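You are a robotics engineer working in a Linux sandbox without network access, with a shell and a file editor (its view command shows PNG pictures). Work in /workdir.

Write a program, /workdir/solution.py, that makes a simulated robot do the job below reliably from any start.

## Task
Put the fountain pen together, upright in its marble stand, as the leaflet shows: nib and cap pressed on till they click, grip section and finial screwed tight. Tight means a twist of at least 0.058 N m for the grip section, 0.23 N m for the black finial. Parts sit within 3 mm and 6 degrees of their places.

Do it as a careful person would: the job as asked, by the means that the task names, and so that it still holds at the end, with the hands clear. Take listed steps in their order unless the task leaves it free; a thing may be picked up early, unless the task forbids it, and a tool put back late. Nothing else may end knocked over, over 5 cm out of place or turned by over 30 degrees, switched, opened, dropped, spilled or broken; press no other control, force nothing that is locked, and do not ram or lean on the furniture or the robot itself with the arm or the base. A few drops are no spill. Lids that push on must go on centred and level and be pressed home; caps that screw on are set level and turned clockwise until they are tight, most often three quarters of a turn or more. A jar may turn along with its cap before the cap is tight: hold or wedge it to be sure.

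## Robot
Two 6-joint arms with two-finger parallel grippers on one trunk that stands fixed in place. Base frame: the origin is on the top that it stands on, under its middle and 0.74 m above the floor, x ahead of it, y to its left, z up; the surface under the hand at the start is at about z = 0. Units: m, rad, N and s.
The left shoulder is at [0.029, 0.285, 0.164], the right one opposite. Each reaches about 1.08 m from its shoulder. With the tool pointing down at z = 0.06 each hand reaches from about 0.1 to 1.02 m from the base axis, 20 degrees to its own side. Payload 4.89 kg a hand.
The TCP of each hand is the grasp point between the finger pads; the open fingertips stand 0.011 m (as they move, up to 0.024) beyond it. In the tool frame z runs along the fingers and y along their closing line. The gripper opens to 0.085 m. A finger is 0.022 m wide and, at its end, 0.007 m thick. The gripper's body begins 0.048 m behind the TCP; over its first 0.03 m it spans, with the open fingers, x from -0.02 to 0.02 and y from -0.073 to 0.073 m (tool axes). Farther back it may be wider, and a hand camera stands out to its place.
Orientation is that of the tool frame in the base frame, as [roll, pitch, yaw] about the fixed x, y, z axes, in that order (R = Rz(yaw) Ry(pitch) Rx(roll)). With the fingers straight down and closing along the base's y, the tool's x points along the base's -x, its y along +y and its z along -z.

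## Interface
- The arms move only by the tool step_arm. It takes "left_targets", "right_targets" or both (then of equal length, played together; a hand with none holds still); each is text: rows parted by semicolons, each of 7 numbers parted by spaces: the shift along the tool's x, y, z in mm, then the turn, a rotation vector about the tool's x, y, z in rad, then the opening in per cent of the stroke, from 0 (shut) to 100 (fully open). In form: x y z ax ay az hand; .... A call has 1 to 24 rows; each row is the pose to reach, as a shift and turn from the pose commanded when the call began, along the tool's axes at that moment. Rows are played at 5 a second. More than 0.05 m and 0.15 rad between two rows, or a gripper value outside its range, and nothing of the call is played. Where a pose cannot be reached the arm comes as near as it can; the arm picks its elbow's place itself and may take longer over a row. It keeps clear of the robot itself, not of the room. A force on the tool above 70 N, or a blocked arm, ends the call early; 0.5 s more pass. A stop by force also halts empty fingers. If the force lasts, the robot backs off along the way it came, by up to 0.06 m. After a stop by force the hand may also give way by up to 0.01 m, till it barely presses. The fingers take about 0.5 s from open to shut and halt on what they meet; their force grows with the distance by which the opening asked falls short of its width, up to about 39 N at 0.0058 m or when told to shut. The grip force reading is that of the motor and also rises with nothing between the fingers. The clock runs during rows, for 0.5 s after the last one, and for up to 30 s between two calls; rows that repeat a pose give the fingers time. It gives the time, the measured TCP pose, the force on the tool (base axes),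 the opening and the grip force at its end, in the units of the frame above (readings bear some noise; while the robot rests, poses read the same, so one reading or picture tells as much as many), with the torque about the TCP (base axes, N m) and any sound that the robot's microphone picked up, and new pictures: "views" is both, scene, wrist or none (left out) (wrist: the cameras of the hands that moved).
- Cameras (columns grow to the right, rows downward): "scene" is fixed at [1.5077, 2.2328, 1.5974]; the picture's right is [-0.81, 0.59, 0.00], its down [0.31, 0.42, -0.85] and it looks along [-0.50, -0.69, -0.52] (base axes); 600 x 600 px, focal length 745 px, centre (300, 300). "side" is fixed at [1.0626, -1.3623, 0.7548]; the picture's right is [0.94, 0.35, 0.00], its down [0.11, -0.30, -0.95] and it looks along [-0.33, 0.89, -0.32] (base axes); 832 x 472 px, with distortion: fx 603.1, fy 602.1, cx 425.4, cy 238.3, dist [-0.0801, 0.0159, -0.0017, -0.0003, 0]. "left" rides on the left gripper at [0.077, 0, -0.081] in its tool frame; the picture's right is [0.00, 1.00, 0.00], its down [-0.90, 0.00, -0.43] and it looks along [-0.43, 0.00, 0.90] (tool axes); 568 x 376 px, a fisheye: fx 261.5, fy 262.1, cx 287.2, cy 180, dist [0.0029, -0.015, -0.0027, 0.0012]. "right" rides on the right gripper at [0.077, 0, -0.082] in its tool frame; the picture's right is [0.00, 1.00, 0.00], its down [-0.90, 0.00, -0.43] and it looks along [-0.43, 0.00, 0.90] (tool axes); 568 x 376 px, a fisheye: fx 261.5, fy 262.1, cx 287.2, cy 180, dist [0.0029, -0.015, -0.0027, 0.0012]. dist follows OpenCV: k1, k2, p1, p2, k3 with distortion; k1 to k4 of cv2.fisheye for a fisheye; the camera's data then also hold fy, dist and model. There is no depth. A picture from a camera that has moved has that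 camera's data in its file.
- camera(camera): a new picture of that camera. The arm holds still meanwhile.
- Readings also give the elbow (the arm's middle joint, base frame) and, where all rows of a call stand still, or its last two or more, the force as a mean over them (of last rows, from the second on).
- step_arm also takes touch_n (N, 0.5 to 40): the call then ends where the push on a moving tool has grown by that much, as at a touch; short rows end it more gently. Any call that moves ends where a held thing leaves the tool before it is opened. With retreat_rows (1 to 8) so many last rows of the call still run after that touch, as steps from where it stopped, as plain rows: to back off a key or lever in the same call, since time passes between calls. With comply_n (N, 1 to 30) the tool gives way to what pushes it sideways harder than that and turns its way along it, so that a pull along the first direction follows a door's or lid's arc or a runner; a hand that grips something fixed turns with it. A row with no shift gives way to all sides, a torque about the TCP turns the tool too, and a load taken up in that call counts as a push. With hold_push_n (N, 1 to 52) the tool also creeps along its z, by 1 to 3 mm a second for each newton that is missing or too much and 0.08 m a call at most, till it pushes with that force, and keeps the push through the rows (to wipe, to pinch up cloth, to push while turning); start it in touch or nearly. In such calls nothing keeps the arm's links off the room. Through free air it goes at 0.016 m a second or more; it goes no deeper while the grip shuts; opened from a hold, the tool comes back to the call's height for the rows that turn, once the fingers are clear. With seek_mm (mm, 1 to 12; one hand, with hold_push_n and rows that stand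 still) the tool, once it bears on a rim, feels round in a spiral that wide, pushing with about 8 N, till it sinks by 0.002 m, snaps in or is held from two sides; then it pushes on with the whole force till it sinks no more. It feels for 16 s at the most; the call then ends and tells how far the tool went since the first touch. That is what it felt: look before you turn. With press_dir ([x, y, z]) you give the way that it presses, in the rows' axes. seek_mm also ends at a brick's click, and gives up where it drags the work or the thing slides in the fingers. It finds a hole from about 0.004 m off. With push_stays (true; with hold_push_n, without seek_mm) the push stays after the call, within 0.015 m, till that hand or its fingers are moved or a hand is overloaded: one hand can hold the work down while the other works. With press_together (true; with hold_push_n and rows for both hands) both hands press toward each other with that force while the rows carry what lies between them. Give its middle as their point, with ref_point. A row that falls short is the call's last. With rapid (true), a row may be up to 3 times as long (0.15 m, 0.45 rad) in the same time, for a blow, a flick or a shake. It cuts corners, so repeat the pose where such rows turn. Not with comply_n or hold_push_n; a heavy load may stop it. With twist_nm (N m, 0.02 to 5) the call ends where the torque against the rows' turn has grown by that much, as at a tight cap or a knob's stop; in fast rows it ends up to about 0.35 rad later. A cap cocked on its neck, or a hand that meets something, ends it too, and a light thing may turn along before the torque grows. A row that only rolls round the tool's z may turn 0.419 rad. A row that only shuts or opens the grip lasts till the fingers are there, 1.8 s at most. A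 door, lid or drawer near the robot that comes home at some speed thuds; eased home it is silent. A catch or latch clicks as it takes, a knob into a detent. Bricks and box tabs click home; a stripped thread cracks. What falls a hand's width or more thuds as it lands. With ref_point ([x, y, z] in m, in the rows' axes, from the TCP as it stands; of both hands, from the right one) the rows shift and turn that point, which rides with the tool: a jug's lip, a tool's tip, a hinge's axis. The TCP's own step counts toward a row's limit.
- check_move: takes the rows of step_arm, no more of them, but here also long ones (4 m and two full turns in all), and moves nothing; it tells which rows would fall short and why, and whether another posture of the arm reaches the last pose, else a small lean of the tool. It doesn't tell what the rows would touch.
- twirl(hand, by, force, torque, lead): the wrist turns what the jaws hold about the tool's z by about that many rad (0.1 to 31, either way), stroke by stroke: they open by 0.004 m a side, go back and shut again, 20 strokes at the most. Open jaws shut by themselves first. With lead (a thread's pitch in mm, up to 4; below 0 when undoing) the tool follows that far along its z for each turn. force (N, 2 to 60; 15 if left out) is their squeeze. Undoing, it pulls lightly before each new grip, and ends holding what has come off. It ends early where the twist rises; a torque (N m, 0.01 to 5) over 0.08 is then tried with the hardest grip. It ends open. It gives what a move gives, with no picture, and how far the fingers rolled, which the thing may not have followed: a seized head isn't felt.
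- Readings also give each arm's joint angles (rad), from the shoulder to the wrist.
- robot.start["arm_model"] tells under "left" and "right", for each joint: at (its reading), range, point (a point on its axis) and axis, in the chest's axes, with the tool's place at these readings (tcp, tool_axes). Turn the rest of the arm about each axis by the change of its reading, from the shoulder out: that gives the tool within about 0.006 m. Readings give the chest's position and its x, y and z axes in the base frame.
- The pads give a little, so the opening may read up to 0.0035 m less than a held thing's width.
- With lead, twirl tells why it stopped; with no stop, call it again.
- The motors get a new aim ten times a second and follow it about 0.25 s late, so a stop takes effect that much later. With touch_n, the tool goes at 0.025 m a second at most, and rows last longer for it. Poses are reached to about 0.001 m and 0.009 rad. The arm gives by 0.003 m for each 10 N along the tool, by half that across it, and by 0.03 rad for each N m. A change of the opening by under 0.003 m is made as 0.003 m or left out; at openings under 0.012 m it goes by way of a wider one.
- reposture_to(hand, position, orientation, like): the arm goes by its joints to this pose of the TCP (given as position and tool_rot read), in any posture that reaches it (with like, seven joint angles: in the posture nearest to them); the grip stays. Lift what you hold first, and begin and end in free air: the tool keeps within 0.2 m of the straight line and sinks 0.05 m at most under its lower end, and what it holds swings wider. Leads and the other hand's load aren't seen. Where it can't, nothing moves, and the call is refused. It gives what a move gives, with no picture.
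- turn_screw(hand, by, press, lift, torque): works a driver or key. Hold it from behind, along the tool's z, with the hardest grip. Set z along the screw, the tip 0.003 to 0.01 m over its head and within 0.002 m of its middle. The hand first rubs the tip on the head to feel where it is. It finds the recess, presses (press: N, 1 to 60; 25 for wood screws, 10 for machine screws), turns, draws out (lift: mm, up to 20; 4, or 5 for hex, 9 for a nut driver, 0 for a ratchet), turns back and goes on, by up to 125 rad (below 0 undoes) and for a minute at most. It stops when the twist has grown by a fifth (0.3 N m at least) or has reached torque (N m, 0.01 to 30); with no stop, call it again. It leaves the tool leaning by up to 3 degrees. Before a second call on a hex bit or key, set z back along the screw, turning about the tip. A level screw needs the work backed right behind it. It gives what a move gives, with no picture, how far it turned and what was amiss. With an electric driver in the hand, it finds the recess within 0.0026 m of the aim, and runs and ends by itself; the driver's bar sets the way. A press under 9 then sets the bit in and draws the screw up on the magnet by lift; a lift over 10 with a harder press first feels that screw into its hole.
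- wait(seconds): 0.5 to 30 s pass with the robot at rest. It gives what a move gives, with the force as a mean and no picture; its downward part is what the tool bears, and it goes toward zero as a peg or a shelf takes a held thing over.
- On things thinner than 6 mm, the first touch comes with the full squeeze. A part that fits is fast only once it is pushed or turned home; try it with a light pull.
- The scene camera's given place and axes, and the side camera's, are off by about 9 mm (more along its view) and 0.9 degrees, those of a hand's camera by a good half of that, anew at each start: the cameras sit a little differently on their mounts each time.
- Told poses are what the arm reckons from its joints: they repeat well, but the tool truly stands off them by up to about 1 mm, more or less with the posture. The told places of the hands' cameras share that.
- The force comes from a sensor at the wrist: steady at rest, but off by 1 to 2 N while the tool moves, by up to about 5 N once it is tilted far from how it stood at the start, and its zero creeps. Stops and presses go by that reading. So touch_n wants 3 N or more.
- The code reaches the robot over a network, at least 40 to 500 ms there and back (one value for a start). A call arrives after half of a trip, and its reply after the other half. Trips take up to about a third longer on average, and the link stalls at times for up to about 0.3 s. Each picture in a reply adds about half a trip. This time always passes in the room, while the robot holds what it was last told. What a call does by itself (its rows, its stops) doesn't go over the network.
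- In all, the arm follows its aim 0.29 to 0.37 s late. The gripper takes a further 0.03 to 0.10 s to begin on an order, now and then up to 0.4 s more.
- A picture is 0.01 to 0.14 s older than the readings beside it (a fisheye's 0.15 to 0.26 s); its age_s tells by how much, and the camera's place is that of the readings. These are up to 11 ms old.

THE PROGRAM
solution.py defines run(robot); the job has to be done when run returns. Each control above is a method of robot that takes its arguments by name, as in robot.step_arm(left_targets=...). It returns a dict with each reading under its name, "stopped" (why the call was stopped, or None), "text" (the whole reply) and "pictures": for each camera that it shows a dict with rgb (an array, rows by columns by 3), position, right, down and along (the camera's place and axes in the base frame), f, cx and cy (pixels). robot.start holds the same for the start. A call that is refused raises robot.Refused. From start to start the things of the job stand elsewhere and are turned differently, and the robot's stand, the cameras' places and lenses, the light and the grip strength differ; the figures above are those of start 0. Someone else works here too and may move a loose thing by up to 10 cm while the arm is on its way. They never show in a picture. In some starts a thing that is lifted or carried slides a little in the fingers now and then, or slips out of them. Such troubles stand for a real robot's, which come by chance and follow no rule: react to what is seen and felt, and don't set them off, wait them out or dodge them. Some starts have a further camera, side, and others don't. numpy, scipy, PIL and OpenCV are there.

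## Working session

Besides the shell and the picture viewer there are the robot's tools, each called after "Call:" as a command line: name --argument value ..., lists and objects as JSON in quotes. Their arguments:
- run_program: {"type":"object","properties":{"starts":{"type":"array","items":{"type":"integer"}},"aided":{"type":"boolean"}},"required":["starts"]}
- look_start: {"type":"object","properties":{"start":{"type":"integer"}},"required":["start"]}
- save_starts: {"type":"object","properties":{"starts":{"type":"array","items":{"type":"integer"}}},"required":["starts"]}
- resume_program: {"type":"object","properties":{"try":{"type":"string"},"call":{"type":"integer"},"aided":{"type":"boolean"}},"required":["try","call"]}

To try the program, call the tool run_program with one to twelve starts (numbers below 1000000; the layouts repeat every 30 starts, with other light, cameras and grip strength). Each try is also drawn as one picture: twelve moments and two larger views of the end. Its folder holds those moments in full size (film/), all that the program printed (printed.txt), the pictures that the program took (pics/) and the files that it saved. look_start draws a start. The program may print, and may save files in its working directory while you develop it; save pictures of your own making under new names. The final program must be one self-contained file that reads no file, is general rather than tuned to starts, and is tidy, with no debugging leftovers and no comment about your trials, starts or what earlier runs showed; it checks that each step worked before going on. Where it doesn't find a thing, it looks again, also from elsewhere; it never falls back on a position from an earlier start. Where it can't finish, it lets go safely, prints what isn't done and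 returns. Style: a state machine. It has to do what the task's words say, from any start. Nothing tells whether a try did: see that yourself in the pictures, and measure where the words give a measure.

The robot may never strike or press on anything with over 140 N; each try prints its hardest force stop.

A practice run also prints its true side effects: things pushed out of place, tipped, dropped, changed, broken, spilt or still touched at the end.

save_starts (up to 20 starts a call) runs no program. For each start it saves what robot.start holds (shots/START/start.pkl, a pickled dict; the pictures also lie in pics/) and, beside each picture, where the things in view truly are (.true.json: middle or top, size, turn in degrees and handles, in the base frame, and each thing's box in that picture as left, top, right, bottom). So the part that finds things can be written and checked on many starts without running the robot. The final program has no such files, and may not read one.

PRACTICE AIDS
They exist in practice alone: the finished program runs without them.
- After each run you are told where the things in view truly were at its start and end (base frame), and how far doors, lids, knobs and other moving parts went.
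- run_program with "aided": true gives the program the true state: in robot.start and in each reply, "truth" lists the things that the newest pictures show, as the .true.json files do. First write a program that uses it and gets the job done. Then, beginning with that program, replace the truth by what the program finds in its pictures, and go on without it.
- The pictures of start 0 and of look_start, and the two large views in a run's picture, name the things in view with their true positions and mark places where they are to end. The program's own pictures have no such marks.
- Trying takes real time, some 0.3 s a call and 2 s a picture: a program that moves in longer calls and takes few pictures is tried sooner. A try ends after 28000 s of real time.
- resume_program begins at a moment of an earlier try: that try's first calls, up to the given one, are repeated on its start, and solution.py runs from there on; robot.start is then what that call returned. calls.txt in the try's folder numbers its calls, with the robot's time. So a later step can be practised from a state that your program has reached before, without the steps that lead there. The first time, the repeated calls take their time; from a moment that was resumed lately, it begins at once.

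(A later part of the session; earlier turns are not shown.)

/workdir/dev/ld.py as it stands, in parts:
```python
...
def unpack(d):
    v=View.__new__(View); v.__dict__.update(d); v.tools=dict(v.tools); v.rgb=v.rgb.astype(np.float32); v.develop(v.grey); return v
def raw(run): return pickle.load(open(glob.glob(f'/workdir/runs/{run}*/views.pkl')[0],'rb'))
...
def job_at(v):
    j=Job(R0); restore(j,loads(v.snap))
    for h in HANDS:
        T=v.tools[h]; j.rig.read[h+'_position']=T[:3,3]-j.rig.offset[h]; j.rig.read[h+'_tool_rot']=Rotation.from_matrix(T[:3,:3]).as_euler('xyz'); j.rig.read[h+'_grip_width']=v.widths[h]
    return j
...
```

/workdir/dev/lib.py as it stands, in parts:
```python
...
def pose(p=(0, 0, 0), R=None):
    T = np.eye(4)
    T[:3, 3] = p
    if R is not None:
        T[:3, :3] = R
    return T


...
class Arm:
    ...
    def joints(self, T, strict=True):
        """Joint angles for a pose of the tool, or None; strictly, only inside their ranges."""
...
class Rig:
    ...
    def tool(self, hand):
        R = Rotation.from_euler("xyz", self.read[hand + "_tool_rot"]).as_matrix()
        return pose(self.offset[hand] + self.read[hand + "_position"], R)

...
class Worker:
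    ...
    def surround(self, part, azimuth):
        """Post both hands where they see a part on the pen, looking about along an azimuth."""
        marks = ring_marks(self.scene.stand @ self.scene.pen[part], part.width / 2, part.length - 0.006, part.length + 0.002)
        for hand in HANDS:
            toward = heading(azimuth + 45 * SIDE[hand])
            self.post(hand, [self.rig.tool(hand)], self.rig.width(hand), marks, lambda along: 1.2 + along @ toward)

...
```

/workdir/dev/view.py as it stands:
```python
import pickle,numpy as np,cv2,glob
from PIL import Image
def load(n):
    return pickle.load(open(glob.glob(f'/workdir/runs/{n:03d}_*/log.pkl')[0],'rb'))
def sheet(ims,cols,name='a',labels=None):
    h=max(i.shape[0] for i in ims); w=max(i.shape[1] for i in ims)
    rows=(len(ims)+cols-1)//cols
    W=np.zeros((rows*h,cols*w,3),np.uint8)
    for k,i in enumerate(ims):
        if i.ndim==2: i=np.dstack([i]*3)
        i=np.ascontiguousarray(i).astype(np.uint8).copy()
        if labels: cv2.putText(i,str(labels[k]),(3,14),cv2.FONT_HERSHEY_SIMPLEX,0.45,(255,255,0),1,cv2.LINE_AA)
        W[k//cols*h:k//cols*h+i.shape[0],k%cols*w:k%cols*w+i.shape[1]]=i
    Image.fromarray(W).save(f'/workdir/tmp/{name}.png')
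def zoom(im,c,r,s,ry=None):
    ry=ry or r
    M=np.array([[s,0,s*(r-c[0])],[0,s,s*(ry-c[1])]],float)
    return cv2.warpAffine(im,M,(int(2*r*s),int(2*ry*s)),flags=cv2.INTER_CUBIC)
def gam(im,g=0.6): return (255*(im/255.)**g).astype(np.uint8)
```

```bash
cd /workdir; cat src/s90_job.py
```

```text
# ---------------------------------------------------------------------------
# The job, as a state machine: each state is a method that gives the next one
# ---------------------------------------------------------------------------

State = enum.Enum("State", "SURVEY NEXT SEARCH FIND PICK SHOVE LAY_DOWN CARRY ALIGN INSERT VERIFY "
                           "PRESS FACE HOLD SCREW TIGHTEN RECOVER GIVE_UP FINISH DONE")
# How often a state may come up for one part.
PATIENCE = collections.defaultdict(lambda: 12, {State.SURVEY: 4, State.SEARCH: 70, State.FIND: 25, State.ALIGN: 30})
# What ends a step: a trouble, or a reckoning that what was seen or read leaves without an answer.
FAILURES = (Trouble, ValueError, TypeError, LookupError, cv2.error)
# For the left hand, and mirrored for the right: x, y, z over the board, azimuth, lean, opening.
SURVEY_POSES = [(0.03, 0.2, 0.15, -90, 0, 0.085), (0.04, 0.06, 0.13, -140, 0, 0.03), (0.08, 0.1, 0.13, 0, 10, 0.05),
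                (0.02, 0.16, 0.15, 90, 0, 0.015)]
SEARCH_SPOTS = grid([-0.11, 0.02, 0.15], [-0.36, -0.22, -0.075, 0.075, 0.22, 0.36], [0.0])


class Job(Worker):
    def __init__(self, robot):
        super().__init__(robot)
        self.todo = [None] + PARTS
        self.visits = collections.Counter()
        self.doubts = []
        self.trouble = None
        self.hand = self.spin = self.axis = self.lay = self.team = None
        self.spots, self.refuted, self.tried = [], [], []

    @property
    def part(self):
        return self.todo[0]

    def run(self):
        state = State.SURVEY
        while state is not State.DONE:
            state = self.step(state)

    def step(self, state):
        self.visits[state] += 1
        if self.visits[state] > PATIENCE[state]:
            self.trouble = f"{state.name.lower()} did not succeed; the last trouble: {self.trouble}"
            state = State.GIVE_UP
        try:
            return getattr(self, state.name.lower())()
        except FAILURES as trouble:
            self.trouble = trouble
            return State.RECOVER

    def survey(self):
        """Find the board, calibrate the cameras on it, and note where the parts seem to be."""
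        rig, scene, views = self.rig, self.scene, []
        for hand in HANDS:
            rise, spin = (0, 90) if self.visits[State.SURVEY] == 1 else (0.05, -50)
            rig.slide(hand, shifted(rig.tool(hand), rise * EZ) @ turn(EZ, spin * SIDE[hand]))
            rig.grey[hand] = None
            views.append(rig.look(hand, mat_points(pose([0.5, 0, MAT_TOP]))))
        scene.board = scene.stand = find_board(views)
        if scene.board is None:
            return State.SURVEY
        scene.loose = {part: scene.board @ part.holder for part in PARTS if part.holder is not None}
        for hand in HANDS:
            self.mover.park(OTHER[hand])
            for x, y, z, azimuth, lean, opening in SURVEY_POSES:
                tool = scene.board @ pose([x, y * SIDE[hand], z]) @ aimed(azimuth * SIDE[hand], lean)
                if self.mover.try_go(hand, tool, opening):
                    views.append(self.look(hand))
        if calibrate(rig, scene, views).support()[0] < 0.4:
            return State.SURVEY
        scene.loose = {part: T for part, (merit, T) in locate(scene, views, PARTS).items() if merit > LIKELY}
        return State.NEXT

    def next(self):
        self.todo.pop(0)
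        self.visits.clear()
        self.spots, self.refuted, self.tried = [], [], []
        self.rig.heard = ""
        return State.FIND if self.todo else State.FINISH

    def note(self, views, point, least):
        """Take from pictures of a place where the present part is, and the others that are near or unknown.

        Gives the merit of the present part's sighting."""
        if not track_board(self.scene, views):
            raise Trouble("the board is not where it was")
        loose = self.scene.loose
        parts = [part for part in self.todo if part not in loose or np.linalg.norm(part.middle(loose[part]) - point) < 0.15]
        seen = locate(self.scene, views, parts)
        loose.pop(self.part, None)
        loose.update({part: T for part, (merit, T) in seen.items() if merit > (least if part is self.part else SURE)})
        return seen.get(self.part, [0])[0]

    def search(self):
        """Look over the board for the part, one place after the other; now and then on the pen, if it has been there."""
        part, loose, visits = self.part, self.scene.loose, self.visits[State.SEARCH]
        if self.visits[State.VERIFY] and visits % 20 == 7:
            self.scene.pen[part] = pose(part.release * EZ)
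            return State.VERIFY
        self.spots = self.spots or list(apply(self.scene.board, SEARCH_SPOTS))
        spot, toward = self.spots.pop(0), heading(137 * visits)
        view = self.view_of(spot, (0.2, 0.25), lambda along: 3 + along @ toward)
        merit = self.note([view], spot, LIKELY) if view else 0
        if part in loose and merit < SURE and sum(apart(part, loose[part], T) < 0.015 for T in self.refuted) > visits // 18:
            del loose[part]
        return State.FIND if part in loose else State.SEARCH

    def search_near(self, point):
        self.spots = sorted([point * [1, 1, 0] + MAT_TOP * EZ, *apply(self.scene.board, SEARCH_SPOTS)],
                            key=lambda spot: np.linalg.norm(spot - point))
        return State.SEARCH

    def find(self):
        """Look closely, from two sides, at where the part is thought to be."""
        part, scene = self.part, self.scene
        if part not in scene.loose and part not in scene.untouched:
            return State.SEARCH
        thought, views = scene.loose[part] if part in scene.loose else scene.board @ part.holder, []
        point = part.middle(thought)
        toward = heading(azimuth_of(thought[:3, 2]) + 45 + 110 * self.visits[State.FIND])
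        for _ in range(2):
            views.append(self.view_of(point, (0.15, 0.18), lambda along: 1.2 + along @ toward))
            if views[-1] is None:
                raise Trouble(f"no camera gets near the {part.name}")
            toward = np.cross(EZ, unit(point - views[-1].T[:3, 3]))
        self.note(views, point, SURE if self.visits[State.FIND] < 4 else LIKELY)
        if part in scene.loose:
            return State.PICK if apart(part, scene.loose[part], thought) < 0.03 else State.FIND
        self.refuted.append(thought)
        return State.SEARCH if self.spots else self.search_near(point)

    def approach(self, grasps):
        """Take a hand to above the first of some grasps that it gets to; gives that grasp, or None."""
        for grasp in grasps:
            if self.mover.go(grasp.hand, backed(grasp.tool, HOVER), grasp.opening):
                self.hand, self.spots = grasp.hand, []
                self.tried.append(grasp.tool)
                return grasp
        return None

    def untried(self, grasps, count):
        """The first so many of some grasps that are unlike those that have failed."""
        def new(grasp):
            ways = [inv(T) @ grasp.tool for T in self.tried]
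            return all(np.linalg.norm(way[:3, 3]) > 0.004 or np.linalg.norm(rotvec(way)) > 0.3 for way in ways)

        return itertools.islice(filter(new, grasps), count)

    def pick(self):
        """Take the part so that it can go onto the pen; failing that, just so as to lay it down better."""
        part, planner = self.part, self.planner
        self.lay = self.scene.loose[part]
        grasp = (self.approach(best_first(self.untried(planner.direct(part, self.lay, {}), 12))[:4])
                 or self.approach(self.untried(planner.reachable(part, planner.pinches(part, self.lay)), 6)))
        if grasp is None:
            return State.SHOVE
        self.take(part, grasp)
        return State.CARRY if grasp.style else State.LAY_DOWN

    def shove(self):
        """Push a part that the jaws can't get round out into the open."""
        part, planner = self.part, self.planner
        shove = self.approach(self.untried(planner.reachable(part, planner.shoves(part, self.lay)), 8))
        if shove is None:
            self.tried = []
            raise Trouble(f"the jaws can't get at the {part.name}")
        self.push(part, shove)
        return State.FIND

    def lay_down(self):
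        """Lay the part in an open place, turned so that it can be grasped well."""
        part, hold = self.scene.held[self.hand]
        self.draw_up(self.hand)
        for P in itertools.islice(self.planner.resting_places(self.hand, part, hold, self.lay, {}), 8):
            if self.mover.go(self.hand, shifted(P @ inv(hold), 0.03 * EZ)):
                self.set_down(self.hand, P)
                return State.FIND
        raise Trouble(f"there is no place to lay the {part.name} down")

    def carry(self):
        """Bring the part over the pen, and the other hand to where it sees both."""
        rig, scene, hand = self.rig, self.scene, self.hand
        part, hold = scene.held[hand]
        self.draw_up(hand)
        for _, self.spin in self.planner.spins(hand, part, hold)[:6]:
            tools = [scene.on_axis(z, self.spin) @ inv(hold) for z in (part.entry + 0.005, part.release, top_station(part))]
            if self.mover.go(hand, tools[2]):
                sight = azimuth_of(scene.stand[:3, 3] - (tools[0] @ MOUNT)[:3, 3])
                marks = ring_marks(scene.on_axis(part.entry), part.width / 2, -0.006, 0.008)
                self.post(hand, tools + [backed(tools[1], HOVER)], rig.width(hand), marks,
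                          lambda along: 0.6 + abs(along @ heading(sight + 90)))
                return State.ALIGN
        return State.LAY_DOWN

    def align(self):
        """See how the part sits in the hand and over the pen, and bring it into line just above it."""
        rig, scene, hand = self.rig, self.scene, self.hand
        part, hold = scene.held[hand]
        middle = apply(hold, part.zone.mean() * EZ)
        slides = [np.zeros(6)] + [sign * np.r_[way] for sign in (1, -1)
                                  for way in ((0, 0, 0.006, 0, 0, 0), (0.006, 0, 0, 0, 0, 0), (0, 0, 0, 0, 0.3, 0))]
        fit = self.fit_pen(hand, part, [about(middle, six) @ hold for six in slides])
        if not self.holding(hand):
            raise Trouble(f"the {part.name} has slipped out")
        if fit.support_of(part)[0] < SEEN:
            return State.LAY_DOWN
        scene.held[hand], self.axis = (part, fit.hold), fit.axis
        height = (inv(fit.axis) @ rig.tool(hand) @ fit.hold)[2, 3]

        def tool_at(z, aside=0.0):
            return fit.axis @ turn(EZ, self.spin) @ pose([aside, 0, z]) @ inv(fit.hold)

        if angle(fit.hold[:3, 2], hold[:3, 2]) > 8 or apart(part, fit.hold, hold) > 0.004:
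            return State.CARRY
        if height > part.entry + 0.009:
            aside = 0.0015 if part is CLIP else 0.0
            rig.slide(hand, tool_at(height, aside))
            self.carefully(hand, rig.slide(hand, tool_at(part.entry + 0.005, aside), 0.004, touch_n=6))
            return State.ALIGN
        rig.settle(hand, tool_at(part.entry + 0.003), fit.hold[:3, 3])
        return State.INSERT

    def insert(self):
        """Lower the part onto the pen, and let go if it has gone on; at a later try, if it just can't fall off."""
        rig, scene, hand = self.rig, self.scene, self.hand
        part, hold = scene.held[hand]

        def height():
            return (inv(self.axis) @ rig.tool(hand) @ hold)[2, 3]

        rig.shift(hand, (part.release - height()) * self.axis[:3, 2], 0.002, touch_n=8)
        if not self.holding(hand):
            raise Trouble(f"the {part.name} has slipped out")
        if height() > max(part.release + 0.0025, (part.entry - 0.005) * (self.visits[State.INSERT] > 1)):
            rig.shift(hand, (part.entry + 0.005 - height()) * self.axis[:3, 2])
            return State.ALIGN if self.visits[State.INSERT] % 3 else State.LAY_DOWN
        scene.pen[part] = pose(height() * EZ) @ turn(EZ, self.spin)
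        del scene.held[hand]
        self.let_go(hand, part.width + GAPE)
        return State.VERIFY

    def verify(self):
        """See that the part sits on the pen, as low and straight as it should before it is fastened."""
        part, scene = self.part, self.scene
        rest, left_at = part.seat + (MM if part.pushes else part.thread), scene.pen[part]
        guesses = [shifted(left_at, (rest - left_at[2, 3]) * EZ)] + [left_at] * bool(abs(left_at[2, 3] - rest) > 0.003)
        fit = self.fit_pen(self.hand, part, guesses, enough=1)
        T, seen = fit.pen[part], fit.support_of(part)[0] > SEEN
        if not seen or T[2, 3] > rest + max(0.0025, (part.release - part.seat) / 2) or angle(T[:3, 2], EZ) > 10:
            if self.visits[State.VERIFY] % 3:
                self.surround(part, 120 * self.visits[State.VERIFY])
                return State.VERIFY
            del scene.pen[part]
            if not seen:
                return self.search_near(scene.stand[:3, 3])
            scene.loose[part] = fit.axis @ T
            return State.PICK
        scene.pen[part] = pose(rest * EZ) @ turn(EZ, spin_of(T))
        return State.PRESS if part.pushes else State.HOLD if part.thread else State.FACE if part.front else State.NEXT

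    def turner(self, part, by):
        """Choose the hand and azimuth from which to turn a part of the pen by so much; gives the azimuth and turn."""
        azimuths = np.arange(0, 360, 10)
        if part is CLIP:
            azimuths = np.round(spin_of(self.scene.pen[CLIP])) + grid([0, 180], range(-30, 31, 10)).sum(1)
        for hand in (self.hand, OTHER[self.hand]):
            for other in (self.mover.swept(OTHER[hand], [self.rig.tool(OTHER[hand])]), None):
                way = self.planner.twist(hand, part, azimuths, by, other)
                if way and abs(way[1]) >= min(abs(by), 60):
                    self.hand = hand
                    return way
        raise Trouble(f"no hand gets over the {part.name}")

    def press(self):
        """Press the part on, harder each time, till it clicks."""
        part, rig = self.part, self.rig
        azimuth, _ = self.turner(part, 0)
        self.hover(self.hand, part, azimuth)
        self.seize(self.hand, part, azimuth, self.fit_pen(self.hand, part, [self.scene.pen[part]]).axis)
        clicked = False
        for force in part.pushes:
            rig.rows(self.hand, [pose()] * 8, hold_push_n=force)
            clicked = "snap" in rig.heard or "click" in rig.heard
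            if clicked:
                break
        rig.rows(self.hand, [pose()] * 5, hold_push_n=2)
        self.release(self.hand, part)
        if not clicked and self.visits[State.PRESS] < 3:
            return State.PRESS
        self.doubts += [f"the {part.name} did not click"] * (not clicked)
        self.scene.pen[part][2, 3] = part.seat
        return State.FACE if part.front else State.NEXT

    def face(self):
        """Turn the nib or the clip toward the front; once the finial is on, the whole pen."""
        part, scene = self.part, self.scene
        shown = part if part.front else CLIP
        first = self.visits[State.FACE] == 1
        azimuth, by = self.turner(part, -spin_of(scene.pen[shown]))
        self.hover(self.hand, part, azimuth)
        if first:
            waiting, gripping = self.over(part, azimuth)
            tools = [waiting] + [gripping @ turn(EZ, spin) for spin in np.linspace(0, -by, 5)]
            best = EY if shown is NIB else EX
            self.post(self.hand, tools, part.width, ring_marks(scene.on_axis(0.142), 0.006, -0.006, 0.012),
                      lambda along: 0.1 + abs(along @ best) ** 2 * (shown is NIB or along[0] < 0))
        spins = (0, 40, -40, 80, -80, 130, -130, 180) if first else (0, 15, -15)
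        fit = self.fit_pen(self.hand, shown, [scene.pen[shown] @ turn(EZ, spin) for spin in spins], enough=1)
        spin = spin_of(fit.pen[shown])
        scene.pen[shown] = pose(shown.seat * EZ) @ turn(EZ, spin)
        if abs(spin) < (3.5 if shown is NIB else 2.5) or self.visits[State.FACE] > 5:
            self.doubts += [f"the {shown.name} faces {spin:.0f} degrees off the front"] * bool(abs(spin) > 5)
            return State.NEXT
        azimuth, by = self.turner(part, -spin)
        self.hover(self.hand, part, azimuth)
        self.seize(self.hand, part, azimuth, fit.axis)
        done, _ = self.roll(self.hand, -by, 10)
        self.release(self.hand, part)
        scene.pen[shown] = scene.pen[shown] @ turn(EZ, -done)
        return State.FACE

    def hold(self):
        """Hold the pen from the side, so that it can't turn along while the part is screwed on."""
        base = COUNTERHOLD[self.part][0]
        for hand in HANDS:
            self.mover.park(hand)
        for holder, H, way in self.planner.teams(self.part)[:6]:
            self.hand, self.team = OTHER[holder], way
            if (self.mover.go(holder, backed(self.scene.stand @ H, 0.04), base.width + 2 * GAPE)
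                    and self.mover.try_go(self.hand, self.over(self.part, way[0])[0], self.part.width + GAPE)):
                axis = self.fit_pen(holder, self.part, [self.scene.pen[self.part]]).axis
                self.reach(holder, axis @ H)
                self.grip(holder, base.width)
                return State.SCREW
        raise Trouble(f"no hand gets to hold the {base.name}")

    def screw(self):
        """Screw the part down by two turns or so, or till it is snug."""
        part, hand, (azimuth, by) = self.part, self.hand, self.team
        fit = self.fit_pen(hand, part, [self.scene.pen[part]])
        if fit.support_of(part)[0] < SEEN:
            raise Trouble(f"the {part.name} is not seen on the pen")
        height = np.clip(fit.pen[part][2, 3], part.seat, part.seat + part.thread)
        self.scene.pen[part] = pose(height * EZ)
        self.seize(hand, part, azimuth, fit.axis)
        turned, snug = 0, False
        while turned < 720 and not snug:
            done, snug = self.stroke(hand, part, -by, 22, 0.1)
            turned += done
        height = max(height - PITCH * turned / 360, part.seat)
        self.scene.pen[part] = pose(height * EZ)
        if snug and height < part.seat + 0.002:
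            return State.TIGHTEN
        self.release(hand, part)
        return State.SCREW

    def tighten(self):
        """Turn on slowly till the twist is well over what is asked."""
        part, hand, tight = self.part, self.hand, False
        for twist in part.torques:
            tight = self.stroke(hand, part, min(-self.team[1], 60), 2.6, twist)[1]
            if tight:
                break
        self.release(hand, part)
        if not tight and self.visits[State.TIGHTEN] < 3:
            return State.SCREW
        self.doubts += [f"the {part.name} may not be tight"] * (not tight)
        self.scene.pen[part] = pose(part.seat * EZ)
        self.let_go(OTHER[hand], self.rig.width(OTHER[hand]) + 2 * GAPE, 0.04)
        return State.FACE if part is FINIAL else State.NEXT

    def free_hands(self):
        """Let go of the pen."""
        for hand in HANDS:
            if hand not in self.scene.held and self.rig.opening[hand] == 0:
                self.let_go(hand, self.rig.width(hand) + GAPE, 0.04)

    def recover(self):
        """After a step that failed: free the hands, and go on from what is known of the part."""
        rig, scene, part, hand = self.rig, self.scene, self.part, self.hand
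        if part is None:
            return State.SURVEY
        self.free_hands()
        if hand not in scene.held:
            return State.VERIFY if part in scene.pen else State.FIND
        place, on_pen = part.middle(rig.tool(hand) @ scene.held[hand][1]), self.on_pen(hand)
        rig.shift(hand, 0.02 * EZ)
        if self.holding(hand):
            return State.CARRY
        del scene.held[hand]
        rig.jaws(hand, part.width + GAPE)
        if on_pen is None:
            return self.search_near(place)
        scene.pen[part] = pose(part.entry * EZ) @ turn(EZ, spin_of(on_pen))
        return State.VERIFY

    def give_up(self):
        """Let go safely, and note what is left to do."""
        self.doubts.append(f"{self.trouble}; not put on: " + ", ".join(part.name for part in self.todo if part))
        with contextlib.suppress(*FAILURES):
            self.free_hands()
            if self.hand in self.scene.held:
                self.lay_down()
        return State.FINISH

    def finish(self):
        """Take the hands away, and tell what is not done or could not be made sure of."""
        for hand in (HANDS + HANDS[:1]) * (self.scene.board is not None):
            with contextlib.suppress(*FAILURES):
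                self.mover.park(hand)
        print("Not done: " + "; ".join(self.doubts) + "." if self.doubts else "The pen is put together.")
        return State.DONE


def run(robot):
    Job(robot).run()
```

```bash
cd /workdir; cat dev/job.py dev/ld.py dev/ed.py dev/build.py dev/lg.sh dev/yaws.py; cat solution.py
```

```text
"""dev wrapper: logging, truth, state pickles.  solution.py: exec(open(job.py)); run=make(...)"""
import sys; sys.path.insert(0,'/workdir/dev')
import build, pickle, time, glob, os, traceback, copy, io
exec(build.source())
np.set_printoptions(precision=4, suppress=True, linewidth=170)
NAMES={'barrel':'pen barrel','ink cartridge':'ink cartridge','gold band':'gold band','grip section':'grip section','gold nib':'gold nib','cap':'teal pen cap','pocket clip':'pocket clip','black finial':'black finial'}
class Pk(pickle.Pickler):
    def persistent_id(s,o):
        if isinstance(o,Part): return ('part',o.name)
        if isinstance(o,State): return ('state',o.name)
class Unpk(pickle.Unpickler):
    def persistent_load(s,i): return State[i[1]] if i[0]=='state' else next(p for p in PARTS if p.name==i[1])
SKIP=('rig','scene','mover','planner','n','log','t0','out','full','stop','truths','quiet')
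def snapshot(j):
    return dict(job={k:(str(v) if isinstance(v,Exception) else v) for k,v in j.__dict__.items() if k not in SKIP and isinstance(v,(list,dict,tuple,str,int,float,np.ndarray,np.number,type(None),Exception,set))},
        scene=dict(j.scene.__dict__),rig={k:v for k,v in j.rig.__dict__.items() if k in('offset','mount','grey','opening','heard')},n=j.n)
def dumps(o):
    f=io.BytesIO(); Pk(f).dump(o); return f.getvalue()
def loads(b): return Unpk(io.BytesIO(b)).load()
def restore(j,d):
    j.__dict__.update(d['job']); j.scene.__dict__.update(d['scene']); j.rig.__dict__.update(d['rig']); j.n=d['n']
_locate,_refine,_calibrate,_track=locate,refine,calibrate,track_board
def track_board(scene,views):
    b=scene.board; r=_track(scene,views)
    if J and (not r or b is not scene.board): J.say('  BOARD',r,((scene.board-b)[:2,3]*1e3).round(1))
    return r
J=None
def locate(scene,views,parts):
    r=_locate(scene,views,parts)
    if J: J.say('  seen '+', '.join('%s %.2f%s'%(p.name[-4:],m,J.err(p,T)) for p,(m,T) in r.items() if m>0.2 or p is J.part))
    return r
def calibrate(rig,scene,views):
    f=_calibrate(rig,scene,views)
    if J: J.say('  cal %.2f n%d'%(f.support()[0],len(views)),scene.board[:2,3],'off',(f.x[3:6]*1e3).round(1),(f.x[12:15]*1e3).round(1))
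    return f
class Dev(Job):
    maxsearch,maxrecover=8,4
    def __init__(s,robot,stop=None):
        global J
        super().__init__(robot); J=s; s.n=0; s.log=[]; s.out=open('log.txt','w'); s.stop=stop; s.truths={}; s.full=[]; s.t0=time.time()
        call,look=s.rig.call,s.rig.look
        def counted(name,**k):
            s.n+=1; r=call(name,**k)
            for t in r.get('truth') or []: s.truths[t['name']]=t
            if r.get('stopped') or r.get('heard'):
                h='left' if 'left_targets' in k else 'right'
                s.say('  #%d %s %s F%s T%s w%.1f'%(s.n,(r.get('stopped') or '')[:60],r.get('heard') or '',r[h+'_contact_force'],r[h+'_wrist_torque'],r[h+'_grip_width']*1e3))
            return r
        def looked(h,pts):
            v=look(h,pts); d=dict(v.__dict__); d.update(rgb=v.rgb.astype(np.uint8),image=None,maps=None,broad=None,grey=s.rig.grey[h],tools=dict(v.tools),n=s.n,truth=s.rig.read.get('truth'),tag=s.full[-1][0],snap=dumps(snapshot(s)))
            s.log.append((v if s.full[-1][0].endswith('SURVEY') else None,d)); return v
        rows=s.rig.rows
        def rowed(*a,**k):
            r=rows(*a,**k)
            if r==SHORT: s.say('  #%d SHORT %s'%(s.n,a[0]))
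            return r
        s.rig.call,s.rig.look,s.rig.rows=counted,looked,rowed
    def say(s,*a): print(*a,file=s.out,flush=True)
    def err(s,p,T):
        t=s.truths.get(NAMES[p.name])
        return '' if t is None else '(%.0f)'%(np.linalg.norm(p.middle(T)[:2]-t['centre'][:2])*1e3)
    def fit_pen(s,hand,part,guesses,*a,**k):
        before=s.scene.stand; f=super().fit_pen(hand,part,guesses,*a,**k); held=part not in s.scene.pen
        T=inv(f.axis)@f.tool@f.hold if held else f.pen[part]; t=s.truths.get(NAMES[part.name])
        txt=''
        if held: D=inv(s.scene.held[hand][1])@f.hold; txt='dhold %s %.0f'%((D[:3,3]*1e3).round(1),angle(D[:3,2],EZ))
        s.say('  fit #%d %.2f/%d all %.2f'%(s.n,*f.support_of(part),f.support()[0]),(T[:3,3]*1e3).round(1),'tilt %.1f spin %.0f'%(angle(T[:3,2],EZ),spin_of(T)),txt,'st',((s.scene.stand-before)[:2,3]*1e3).round(1),
              '' if t is None else 'TRUE z%.0f t%s y%s'%(t['foot_top_z'][0]*1e3-9,t['tilt'],t['yaw']-90))
        return f
    def take(s,part,g):
        s.say('  grasp %s %.1f %s open %.0f'%(g.hand,g.merit,g.style and tuple(round(float(x),4) for x in g.style),g.opening*1e3)); super().take(part,g); s.say('  w%.1f'%(s.rig.width(g.hand)*1e3))
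    def step(s,state):
        name=s.todo[0].name[-4:].strip() if s.todo and s.todo[0] else ''
        s.full.append((name+' '+state.name,s.n,dumps((state,snapshot(s)))))
        if (s.stop and s.stop(s,state)) or s.visits[State.SEARCH]>s.maxsearch or s.visits[State.RECOVER]>s.maxrecover: s.say('STOP'); print('DEV STOP',s.full[-1][0]); return State.DONE
        s.say('%s %s #%d t%.0f r%.0f'%(name,state.name,s.n,s.rig.read['clock'],time.time()-s.t0))
        r=super().step(state)
        if r is State.RECOVER: s.say('  TROUBLE',s.trouble if isinstance(s.trouble,Trouble) else ''.join(traceback.format_exception(s.trouble))[-900:])
        if state is State.SURVEY:
            for v,d in s.log: d['T']=d['T'] if v is None else v.T
            s.log=[(None,d) for v,d in s.log]
        return r
    def go(s,state):
        try:
            while state is not State.DONE: state=s.step(state)
        except Exception: s.say(traceback.format_exc()); print(traceback.format_exc()[-700:])
        for v,d in s.log: d['T']=d['T'] if v is None else v.T
        pickle.dump([d for v,d in s.log],open('views.pkl','wb')); pickle.dump(dict(states=s.full,start={k:s.rig.robot.start[k] for k in('arm_model','chest position')}),open('states.pkl','wb'))
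        odd=collections.Counter(t for t,_,_ in s.full if t.split()[-1] in('RECOVER','SEARCH','LAY_DOWN','SHOVE','GIVE_UP'))
        print('calls',s.n,'clock %.0f real %.0f'%(s.rig.read['clock'],time.time()-s.t0),dict(odd))
def make(resume=None,stop=None,only=None):
    def run(robot):
        state=State.SURVEY
        if resume:
            D=pickle.load(open(glob.glob(f'/workdir/runs/{resume[0]}*/states.pkl')[0],'rb'))
            for k,v in D['start'].items(): robot.start.setdefault(k,v)
        j=Dev(robot,stop)
        if only:
            j.todo=[None]+only[int(os.getcwd().split('start')[-1].split('_')[0])%30]; j.stop=lambda j,state: state is State.INSERT
        if resume:
            state,d=loads([b for t,n,b in D['states'] if n==resume[1]][0]); restore(j,d)
        j.go(state)
    return run
"""offline loader for Job runs"""
exec(open('/workdir/dev/job.py').read())
from view import sheet,zoom,gam
from PIL import Image
def unpack(d):
    v=View.__new__(View); v.__dict__.update(d); v.tools=dict(v.tools); v.rgb=v.rgb.astype(np.float32); v.develop(v.grey); return v
def raw(run): return pickle.load(open(glob.glob(f'/workdir/runs/{run}*/views.pkl')[0],'rb'))
def views(run,*ns): return [unpack(d) for d in raw(run) if d['n'] in ns]
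st0=pickle.load(open('/workdir/shots/0/start.pkl','rb'))
class R0: start=st0
def job_at(v):
    j=Job(R0); restore(j,loads(v.snap))
    for h in HANDS:
        T=v.tools[h]; j.rig.read[h+'_position']=T[:3,3]-j.rig.offset[h]; j.rig.read[h+'_tool_rot']=Rotation.from_matrix(T[:3,:3]).as_euler('xyz'); j.rig.read[h+'_grip_width']=v.widths[h]
    return j
def draw(v,fitted,rest=(),c=None,r=None,s=2,span=2,g=0.8,ry=None,cam=None):
    kept=v.T; v.T=v.T if cam is None else cam
    if c is None: c=v.size/2; r=c[0]; ry=c[1]
    elif len(c)==3: c=v.project(np.array(c))
    ry=ry or r; im=gam(zoom(v.rgb.astype(np.uint8),c,r,s,ry),g)
    if len(fitted):
      o,loc,pix,n,i,ou=expected_edges(v,list(fitted)+list(rest),len(fitted))
      if len(o):
        f,cl=seek_edges(v,pix,n,i,ou,span)
        for p,q,k in zip(pix,pix+f[:,None]*n,cl):
            P=(p-c+[r,ry])*s; Q=(q-c+[r,ry])*s
            cv2.circle(im,tuple((P*16).astype(int)),10,(255,0,0) if k>0 else (255,0,255),-1,cv2.LINE_AA,4)
            if k>0: cv2.line(im,tuple((P*16).astype(int)),tuple((Q*16).astype(int)),(0,255,0),1,cv2.LINE_AA,4)
    v.T=kept; return im
def tru(v,part): return next((t for t in v.truth or [] if t['name']==NAMES[part.name]),None)
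def sub(p,old,new):
    p='/workdir/src/'+p if '/' not in p else p
    s=open(p).read(); assert s.count(old)==1,(p,s.count(old),old); open(p,'w').write(s.replace(old,new))
def between(p,a,b,new):
    p='/workdir/src/'+p if '/' not in p else p
    s=open(p).read(); i=s.index(a); j=s.index(b,i) if b else len(s); open(p,'w').write(s[:i]+new+s[j:])
import glob
def source(upto='s99'):
    return ''.join(open(f).read() for f in sorted(glob.glob('/workdir/src/s*.py')) if f.split('/')[-1][:3] <= upto)
def write_lib():
    open('/workdir/dev/lib.py','w').write(source())
if __name__=='__main__':
    write_lib()
# lg.sh run from-pattern lines
sed -n "/$2/,\$p" /workdir/runs/$1/log.txt | sed 's/ the force on the tool change//; s/  st \[[^]]*\]//; s/stopped in //; s/ r[0-9]*$//' | cut -c1-150 | head -${3:-40}
import pickle,sys,glob
for run in sys.argv[1:]:
    V=pickle.load(open(glob.glob(f'/workdir/runs/{run}/views.pkl')[0],'rb')); last=None; out=[]; cur={}; on=False
    for d in V:
        on=on or d['tag']=='nib FACE'
        for t in d['truth'] or []: cur[t['name']]=t['yaw']
        k=tuple(cur.get(n) for n in('pen barrel','gold nib','teal pen cap','pocket clip'))
        if on and d['hand']=='right' and (last is None or max(abs(a-b) for a,b in zip(k,last))>1.5) and d['tag'].split()[-1] not in('FIND','PICK','SEARCH'): out.append('%s#%d %s'%(d['tag'],d['n'],' '.join('%.0f'%x for x in k))); last=k
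    print(run,' | '.join(out))
exec(open('/workdir/dev/job.py').read()); run=make()
```

```bash
cd /workdir; bash dev/lg.sh 032_start19 "^tion FIND" 50; sed -n 195,204p runs/032_start19/calls.txt | cut -c1-400
```

```text
tion FIND #114 t246
  seen tion 0.55(1)
tion PICK #121 t267
  grasp left 2.3 (90.0, 180.0, 0.001, 0.0026) open 24
  w15.6
tion CARRY #130 t290
tion ALIGN #133 t306
  fit #135 0.71/57 all 0.73 [  0.1  -0.6 124.9] tilt 0.3 spin -140 dhold [ 1.1 -0.2 -1. ] 0 st [0.2 0.3] TRUE z125 t179 y-65.0
tion ALIGN #137 t310
  fit #139 0.65/51 all 0.74 [  0.1  -0.4 115.8] tilt 0.8 spin -140 dhold [0.  0.  0.1] 1 st [-0.1  0.1] TRUE z116 t179 y-66.0
tion INSERT #144 t316
  #145 row 7 (left hand):d   F[-1.1, 1.1, 0.8] T[-0.32, 0.19, 0.16] w15.1
tion ALIGN #146 t320
  fit #148 0.67/53 all 0.74 [ -0.5  -0.1 115.7] tilt 1.0 spin -140 dhold [ 0.5 -0.1 -0.1] 1 st [-0.1 -0.1] TRUE z116 t180 y-67.0
tion INSERT #153 t326
  #154 row 7 (left hand):d   F[-1.4, 1.0, 0.6] T[-0.32, 0.19, 0.16] w15.1
tion VERIFY #156 t332
  fit #158 0.61/111 all 0.75 [  0.2  -0.1 105.9] tilt 1.5 spin -140 TRUE z106 t179 y-67.0
tion VERIFY #161 t354
  fit #163 0.63/81 all 0.71 [ -0.2  -0.2 105.2] tilt 0.2 spin -140 TRUE z106 t179 y-67.0
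tion VERIFY #168 t380
  fit #170 0.63/103 all 0.73 [  0.2  -0.5 105.9] tilt 0.4 spin -140 TRUE z106 t179 y-67.0
tion PICK #170 t380
  grasp right 3.2 (0.0, 0.0, 0.001, 0.011) open 24
  w14.8
tion CARRY #179 t408
tion ALIGN #182 t422
  fit #184 0.78/48 all 0.79 [ -1.4  -1.3 127. ] tilt 0.3 spin 0 dhold [-0.1 -0.6 -0.2] 0 st [0.3 0.2] TRUE z127 t180 y73.0
tion ALIGN #186 t426
  fit #188 0.83/47 all 0.77 [  0.6  -0.2 116.5] tilt 0.2 spin -0 dhold [-0.1 -0.1 -0.2] 0 st [ 0.3 -0.1] TRUE z117 t180 y72.0
tion INSERT #191 t430
  #192 row 7 (right hand):d  F[0.1, -0.1, 1.9] T[0.01, 0.04, 0.01] w14.8
tion VERIFY #194 t436
  fit #196 0.62/112 all 0.77 [  0.2  -0.6 105.8] tilt 1.0 spin 0 TRUE z106 t179 y72.0
  #200 SHORT left
tion VERIFY #200 t465
  fit #202 0.59/66 all 0.72 [ -0.2  -0.2 105.1] tilt 0.2 spin 0 TRUE z106 t179 y72.0
  TROUBLE Traceback (most recent call last):
  File "<string>", line 1875, in step
  File "<string>", line 2080, in verify
  File "<string>", line 1697, in surround
  File "<string>", line 1687, in post
  File "<string>", line 994, in swept
  File "<string>", line 923, in balls
  File "<string>", line 907, in arm_balls
  File "<string>", line 639, in forward
TypeError: 'NoneType' object is not subscriptable

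tion RECOVER #202 t465
tion VERIFY #202 t465
195 435.9 s camera
196 436.1 s camera
197 443.4 s step_arm
198 448.2 s step_arm
199 461.8 s step_arm
200 465.1 s step_arm
201 465.5 s camera
202 465.7 s camera
203 466.7 s camera
204 466.9 s camera
```

```bash
cd /workdir; python yaws.py 032_start6 032_start11 032_start29 2>/dev/null || (cd dev; python yaws.py 032_start6 032_start11 032_start29 032_start1 032_start7 032_start16); python - <<'E'
import pickle
s=pickle.load(open('/workdir/shots/0/start.pkl','rb'))
print(s['arm_model']['left'])
E
```

```text
032_start6 nib FACE#285 91 -33 76 -130 | nib FACE#297 -135 101 76 -130 | nib FACE#309 -145 91 76 -130 | cap ALIGN#326 -145 91 -22 -130 | cap VERIFY#339 -145 91 -19 -130 | clip ALIGN#394 -145 91 -18 -175 | clip FACE#431 -150 87 -23 90 | nial VERIFY#459 -150 87 -23 102 | nial SCREW#471 -150 87 -23 99 | nial FACE#541 -161 75 -34 88 | nial FACE#556 -158 78 -32 90
032_start11 nib FACE#282 86 38 57 -72 | nib FACE#299 159 111 57 -72 | nib FACE#313 138 90 57 -72 | cap ALIGN#331 138 90 -144 -72 | clip ALIGN#398 138 90 -144 -118 | clip FACE#439 136 88 -147 91 | nial VERIFY#471 132 94 -140 117 | nial FACE#554 120 83 -152 104 | nial FACE#565 106 69 -166 90
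032_start29 nib FACE#285 91 -41 -159 2 | nib FACE#302 -135 93 -159 2 | cap ALIGN#319 -135 93 80 2 | clip ALIGN#369 -135 93 81 89 | clip VERIFY#379 -135 93 81 92 | clip FACE#400 -135 93 81 88 | nial FACE#514 -153 75 62 69 | nial FACE#531 -131 97 84 90
032_start1 nib FACE#267 88 47 127 99 | nib FACE#282 132 90 127 99 | cap ALIGN#305 132 90 165 99 | clip ALIGN#346 132 90 165 89 | clip VERIFY#357 132 90 165 91 | nial FACE#477 130 89 164 90
032_start7 nib FACE#285 91 167 -80 -53 | nib FACE#296 -8 68 -80 -53 | nib FACE#311 13 89 -80 -53 | cap ALIGN#329 13 89 -55 -53 | cap VERIFY#339 13 89 -52 -53 | clip ALIGN#374 13 89 -53 97 | clip FACE#406 13 89 -53 90 | nial SCREW#471 11 87 -54 88 | nial FACE#521 6 82 -60 82 | nial FACE#532 12 88 -53 89
032_start16 nib FACE#269 92 -16 -56 -165 | nib FACE#280 169 61 -56 -165 | nib FACE#297 -166 86 -56 -165 | cap ALIGN#315 -166 86 -95 -165 | clip ALIGN#359 -166 85 -95 98 | clip VERIFY#370 -166 85 -95 100 | clip FACE#387 -166 85 -95 88 | clip FACE#402 -166 85 -95 91
{'at': [0.2241, 0.06109, 0.0, 1.6085, 1.66976, 1.57115, 0.22497], 'range': [[-2.96706, 2.96706], [-1.65806, 1.95477], [0.0, 0.0], [0.03491, 2.86234], [-1.15192, 4.76475], [-2.96706, 2.96706], [-3.05433, 3.05433]], 'point': [[0.06, 0.42, 0.0], [0.0293, 0.2855, 0.0], [0.0293, 0.2855, 0.0], [0.0838, 0.4074, 0.4242], [0.4641, 0.3207, 0.3855], [0.4359, 0.1969, 0.3855], [0.5334, 0.1747, 0.2855]], 'axis': [[0.0, 0.0, -1.0], [0.2222, 0.975, 0.0], [0.0, 0.0, 0.0], [0.2222, 0.975, 0.0], [-0.2222, -0.975, 0.0], [0.975, -0.2222, 0.0001], [-0.0002, -0.0004, 1.0]], 'slides': [False, False, False, False, False, False, False], 'tcp': [0.5334, 0.1748, 0.1435], 'tool_axes': [[-1.0, -0.0008, -0.0002], [-0.0008, 1.0, 0.0004], [0.0002, 0.0004, -1.0]]}
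```

```bash
cd /workdir; ls runs/032_start19 | head; cat > tmp/b1.py <<'E'
exec(open('/workdir/dev/ld.py').read())
V=[d for d in raw('032_start19') if d['n'] in (195,196,201,202)]
for d in V: print(d['n'],d['hand'],d['tag'],{h:d['tools'][h][:3,3] for h in HANDS})
v=unpack(V[1]); j=job_at(v)
# replay surround with a fake robot that follows exactly
class Fake:
    pass
log=[]
def rows(hand,steps,openings=None,**o):
    here=j.rig.tool(hand)
    qs=[j.rig.arms[hand].joints(here@S,strict=False) for S in steps]
    print(hand,len(steps))
    for q,S in zip(qs,steps): print('   ',q.round(2),(here@S)[:3,3])
    T=here@steps[-1]
    j.rig.read[hand+'_position']=T[:3,3]-j.rig.offset[hand]; j.rig.read[hand+'_tool_rot']=Rotation.from_matrix(T[:3,:3]).as_euler('xyz')
j.rig.rows=rows
j.scene.pen[GRIP]=pose(0.1058*EZ)
print(j.visits)
j.surround(GRIP,120*j.visits[State.VERIFY])
E
python tmp/b1.py 2>&1 | tail -120
```

```text
calls.txt
film
film.png
log.txt
pics
printed.txt
solution.py
states.pkl
views.pkl
195 left tion VERIFY {'left': array([ 0.52  , -0.083 ,  0.0972]), 'right': array([ 0.4551, -0.0987,  0.1897])}
196 right tion VERIFY {'left': array([ 0.52  , -0.083 ,  0.0972]), 'right': array([ 0.4551, -0.0987,  0.1897])}
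201 left tion VERIFY {'left': array([0.1847, 0.2739, 0.8167]), 'right': array([ 0.4481, -0.0979,  0.1581])}
202 right tion VERIFY {'left': array([0.1847, 0.2739, 0.8167]), 'right': array([ 0.4481, -0.0979,  0.1581])}
Counter({<State.ALIGN: 9>: 5, <State.VERIFY: 11>: 4, <State.INSERT: 10>: 3, <State.PICK: 5>: 2, <State.CARRY: 8>: 2, <State.FIND: 4>: 1})
right 22
    [0.41 0.08 1.9  1.97 1.57 2.13] [ 0.4551 -0.0987  0.1896]
    [0.41 0.08 1.9  1.96 1.56 2.05] [ 0.455  -0.0987  0.1893]
    [0.41 0.09 1.89 1.94 1.55 1.91] [ 0.4548 -0.0987  0.1889]
    [0.4  0.09 1.88 1.92 1.55 1.78] [ 0.4546 -0.0987  0.1886]
    [0.4  0.1  1.87 1.91 1.54 1.64] [ 0.4544 -0.0987  0.1883]
    [0.4  0.1  1.86 1.89 1.53 1.5 ] [ 0.4541 -0.0988  0.188 ]
    [0.39 0.11 1.85 1.87 1.52 1.37] [ 0.4539 -0.0988  0.1878]
    [0.39 0.11 1.84 1.85 1.51 1.23] [ 0.4536 -0.0988  0.1877]
    [0.38 0.12 1.83 1.83 1.5  1.1 ] [ 0.4534 -0.0988  0.1877]
    [0.38 0.13 1.82 1.82 1.5  0.96] [ 0.4531 -0.0989  0.1876]
    [0.38 0.13 1.82 1.8  1.49 0.83] [ 0.4528 -0.0989  0.1877]
    [0.37 0.14 1.81 1.78 1.48 0.69] [ 0.4526 -0.0989  0.1878]
    [0.37 0.14 1.8  1.76 1.47 0.55] [ 0.4523 -0.0989  0.188 ]
    [0.36 0.15 1.79 1.74 1.46 0.42] [ 0.452  -0.099   0.1882]
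    [0.36 0.15 1.78 1.73 1.46 0.28] [ 0.4517 -0.099   0.1885]
    [0.36 0.16 1.77 1.71 1.45 0.15] [ 0.4514 -0.099   0.1888]
    [0.35 0.17 1.76 1.69 1.44 0.01] [ 0.4511 -0.099   0.1893]
    [ 0.35  0.17  1.75  1.67  1.43 -0.13] [ 0.4509 -0.099   0.1897]
    [ 0.35  0.18  1.74  1.65  1.42 -0.26] [ 0.4506 -0.099   0.1902]
    [ 0.34  0.18  1.74  1.64  1.41 -0.4 ] [ 0.4503 -0.099   0.1908]
    [ 0.34  0.19  1.73  1.62  1.41 -0.53] [ 0.4501 -0.099   0.1915]
    [ 0.33  0.19  1.72  1.6   1.4  -0.67] [ 0.4498 -0.099   0.1921]
right 20
    [ 0.33  0.2   1.71  1.58  1.39 -0.8 ] [ 0.4496 -0.099   0.1929]
    [ 0.33  0.21  1.7   1.56  1.38 -0.94] [ 0.4493 -0.099   0.1937]
    [ 0.32  0.21  1.69  1.55  1.37 -1.08] [ 0.4491 -0.099   0.1946]
    [ 0.32  0.22  1.68  1.53  1.37 -1.21] [ 0.4489 -0.0989  0.1955]
    [ 0.31  0.22  1.67  1.51  1.36 -1.35] [ 0.4487 -0.0989  0.1965]
    [ 0.31  0.23  1.66  1.49  1.35 -1.48] [ 0.4485 -0.0988  0.1975]
    [ 0.31  0.23  1.65  1.47  1.34 -1.62] [ 0.4484 -0.0988  0.1986]
    [ 0.3   0.24  1.65  1.45  1.33 -1.76] [ 0.4482 -0.0987  0.1997]
    [ 0.3   0.25  1.64  1.44  1.32 -1.89] [ 0.4481 -0.0987  0.2009]
    [ 0.29  0.25  1.63  1.42  1.32 -2.03] [ 0.448  -0.0986  0.2021]
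    [ 0.29  0.26  1.62  1.4   1.31 -2.16] [ 0.448  -0.0985  0.2034]
    [ 0.29  0.26  1.61  1.38  1.3  -2.3 ] [ 0.4479 -0.0984  0.2048]
    [ 0.28  0.27  1.6   1.36  1.29 -2.43] [ 0.4479 -0.0983  0.2061]
    [ 0.28  0.27  1.59  1.35  1.28 -2.57] [ 0.4479 -0.0983  0.2076]
    [ 0.28  0.28  1.59  1.34  1.28 -2.65] [ 0.4479 -0.0982  0.2085]
    [ 0.28  0.28  1.58  1.33  1.28 -2.69] [ 0.4479 -0.0982  0.2088]
    [ 0.28  0.29  1.6   1.35  1.28 -2.69] [ 0.4483 -0.0981  0.2014]
    [ 0.28  0.3   1.63  1.39  1.28 -2.69] [ 0.4486 -0.098   0.1837]
    [ 0.28  0.31  1.65  1.44  1.28 -2.69] [ 0.4483 -0.0981  0.1661]
    [ 0.28  0.32  1.67  1.45  1.28 -2.69] [ 0.4479 -0.0982  0.1588]
left 22
    [0.26 0.63 1.82 2.2  0.35 0.3 ] [ 0.5231 -0.0785  0.1018]
    [0.24 0.6  1.81 2.12 0.35 0.24] [ 0.5298 -0.0674  0.113 ]
    [0.21 0.56 1.79 1.97 0.37 0.15] [ 0.5384 -0.0484  0.133 ]
    [0.17 0.51 1.77 1.82 0.38 0.07] [ 0.5438 -0.0289  0.1543]
    [0.15 0.48 1.76 1.73 0.39 0.01] [ 0.5456 -0.017   0.1678]
    [ 0.14  0.47  1.76  1.7   0.39 -0.01] [ 0.5459 -0.0121  0.1735]
    [ 0.14  0.46  1.75  1.71  0.4  -0.  ] [ 0.5485 -0.0108  0.1781]
    [0.14 0.44 1.74 1.73 0.42 0.01] [ 0.5545 -0.0077  0.1893]
    [0.13 0.41 1.73 1.77 0.45 0.03] [ 0.5645 -0.0022  0.2085]
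    [0.12 0.38 1.71 1.81 0.47 0.05] [0.5741 0.0036 0.2284]
    [0.12 0.35 1.7  1.85 0.5  0.07] [0.5835 0.0097 0.249 ]
    [0.11 0.32 1.68 1.88 0.53 0.09] [0.5924 0.0162 0.2706]
    [0.1  0.29 1.67 1.92 0.56 0.11] [0.6007 0.023  0.293 ]
    [0.1  0.25 1.65 1.96 0.59 0.13] [0.6085 0.0301 0.3164]
    [0.09 0.22 1.64 2.   0.62 0.16] [0.6155 0.0375 0.3407]
    [0.08 0.19 1.62 2.04 0.65 0.18] [0.6216 0.0453 0.3661]
    [0.08 0.16 1.61 2.08 0.68 0.2 ] [0.6267 0.0533 0.3924]
    [0.07 0.13 1.59 2.12 0.71 0.22] [0.6307 0.0617 0.4197]
    [0.06 0.1  1.58 2.16 0.74 0.24] [0.6334 0.0703 0.448 ]
    [0.06 0.06 1.57 2.19 0.77 0.26] [0.6346 0.0792 0.4772]
    [0.05 0.03 1.55 2.23 0.8  0.28] [0.6343 0.0882 0.5072]
    [0.04 0.   1.54 2.27 0.82 0.3 ] [0.6323 0.0975 0.538 ]
left 22
    [ 0.04 -0.03  1.52  2.31  0.85  0.32] [0.6284 0.1069 0.5695]
    [ 0.03 -0.06  1.51  2.35  0.88  0.34] [0.6226 0.1165 0.6015]
    [ 0.02 -0.09  1.49  2.39  0.91  0.37] [0.6146 0.1261 0.634 ]
    [ 0.01 -0.13  1.48  2.43  0.94  0.39] [0.6045 0.1358 0.6668]
    [ 0.01 -0.16  1.46  2.47  0.97  0.41] [0.5921 0.1454 0.6997]
    [ 0.   -0.19  1.45  2.51  1.    0.43] [0.5773 0.155  0.7325]
    [-0.01 -0.22  1.43  2.54  1.03  0.45] [0.5602 0.1644 0.7651]
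    [-0.01 -0.25  1.42  2.58  1.06  0.47] [0.5405 0.1737 0.7973]
    [-0.02 -0.28  1.4   2.62  1.09  0.49] [0.5184 0.1827 0.8289]
    [-0.03 -0.32  1.39  2.66  1.12  0.51] [0.4937 0.1915 0.8596]
    [-0.03 -0.35  1.37  2.7   1.15  0.53] [0.4666 0.1999 0.8893]
    [-0.04 -0.38  1.36  2.74  1.17  0.55] [0.4371 0.2079 0.9177]
Traceback (most recent call last):
  File "/workdir/tmp/b1.py", line 19, in <module>
    j.surround(GRIP,120*j.visits[State.VERIFY])
    ~~~~~~~~~~^^^^^^^^^^^^^^^^^^^^^^^^^^^^^^^^^
  File "<string>", line 1697, in surround
  File "<string>", line 1689, in post
  File "<string>", line 1689, in <genexpr>
  File "<string>", line 1012, in try_go
  File "<string>", line 826, in play
  File "/workdir/tmp/b1.py", line 13, in rows
    for q,S in zip(qs,steps): print('   ',q.round(2),(here@S)[:3,3])
                                          ^^^^^^^
AttributeError: 'NoneType' object has no attribute 'round'
```

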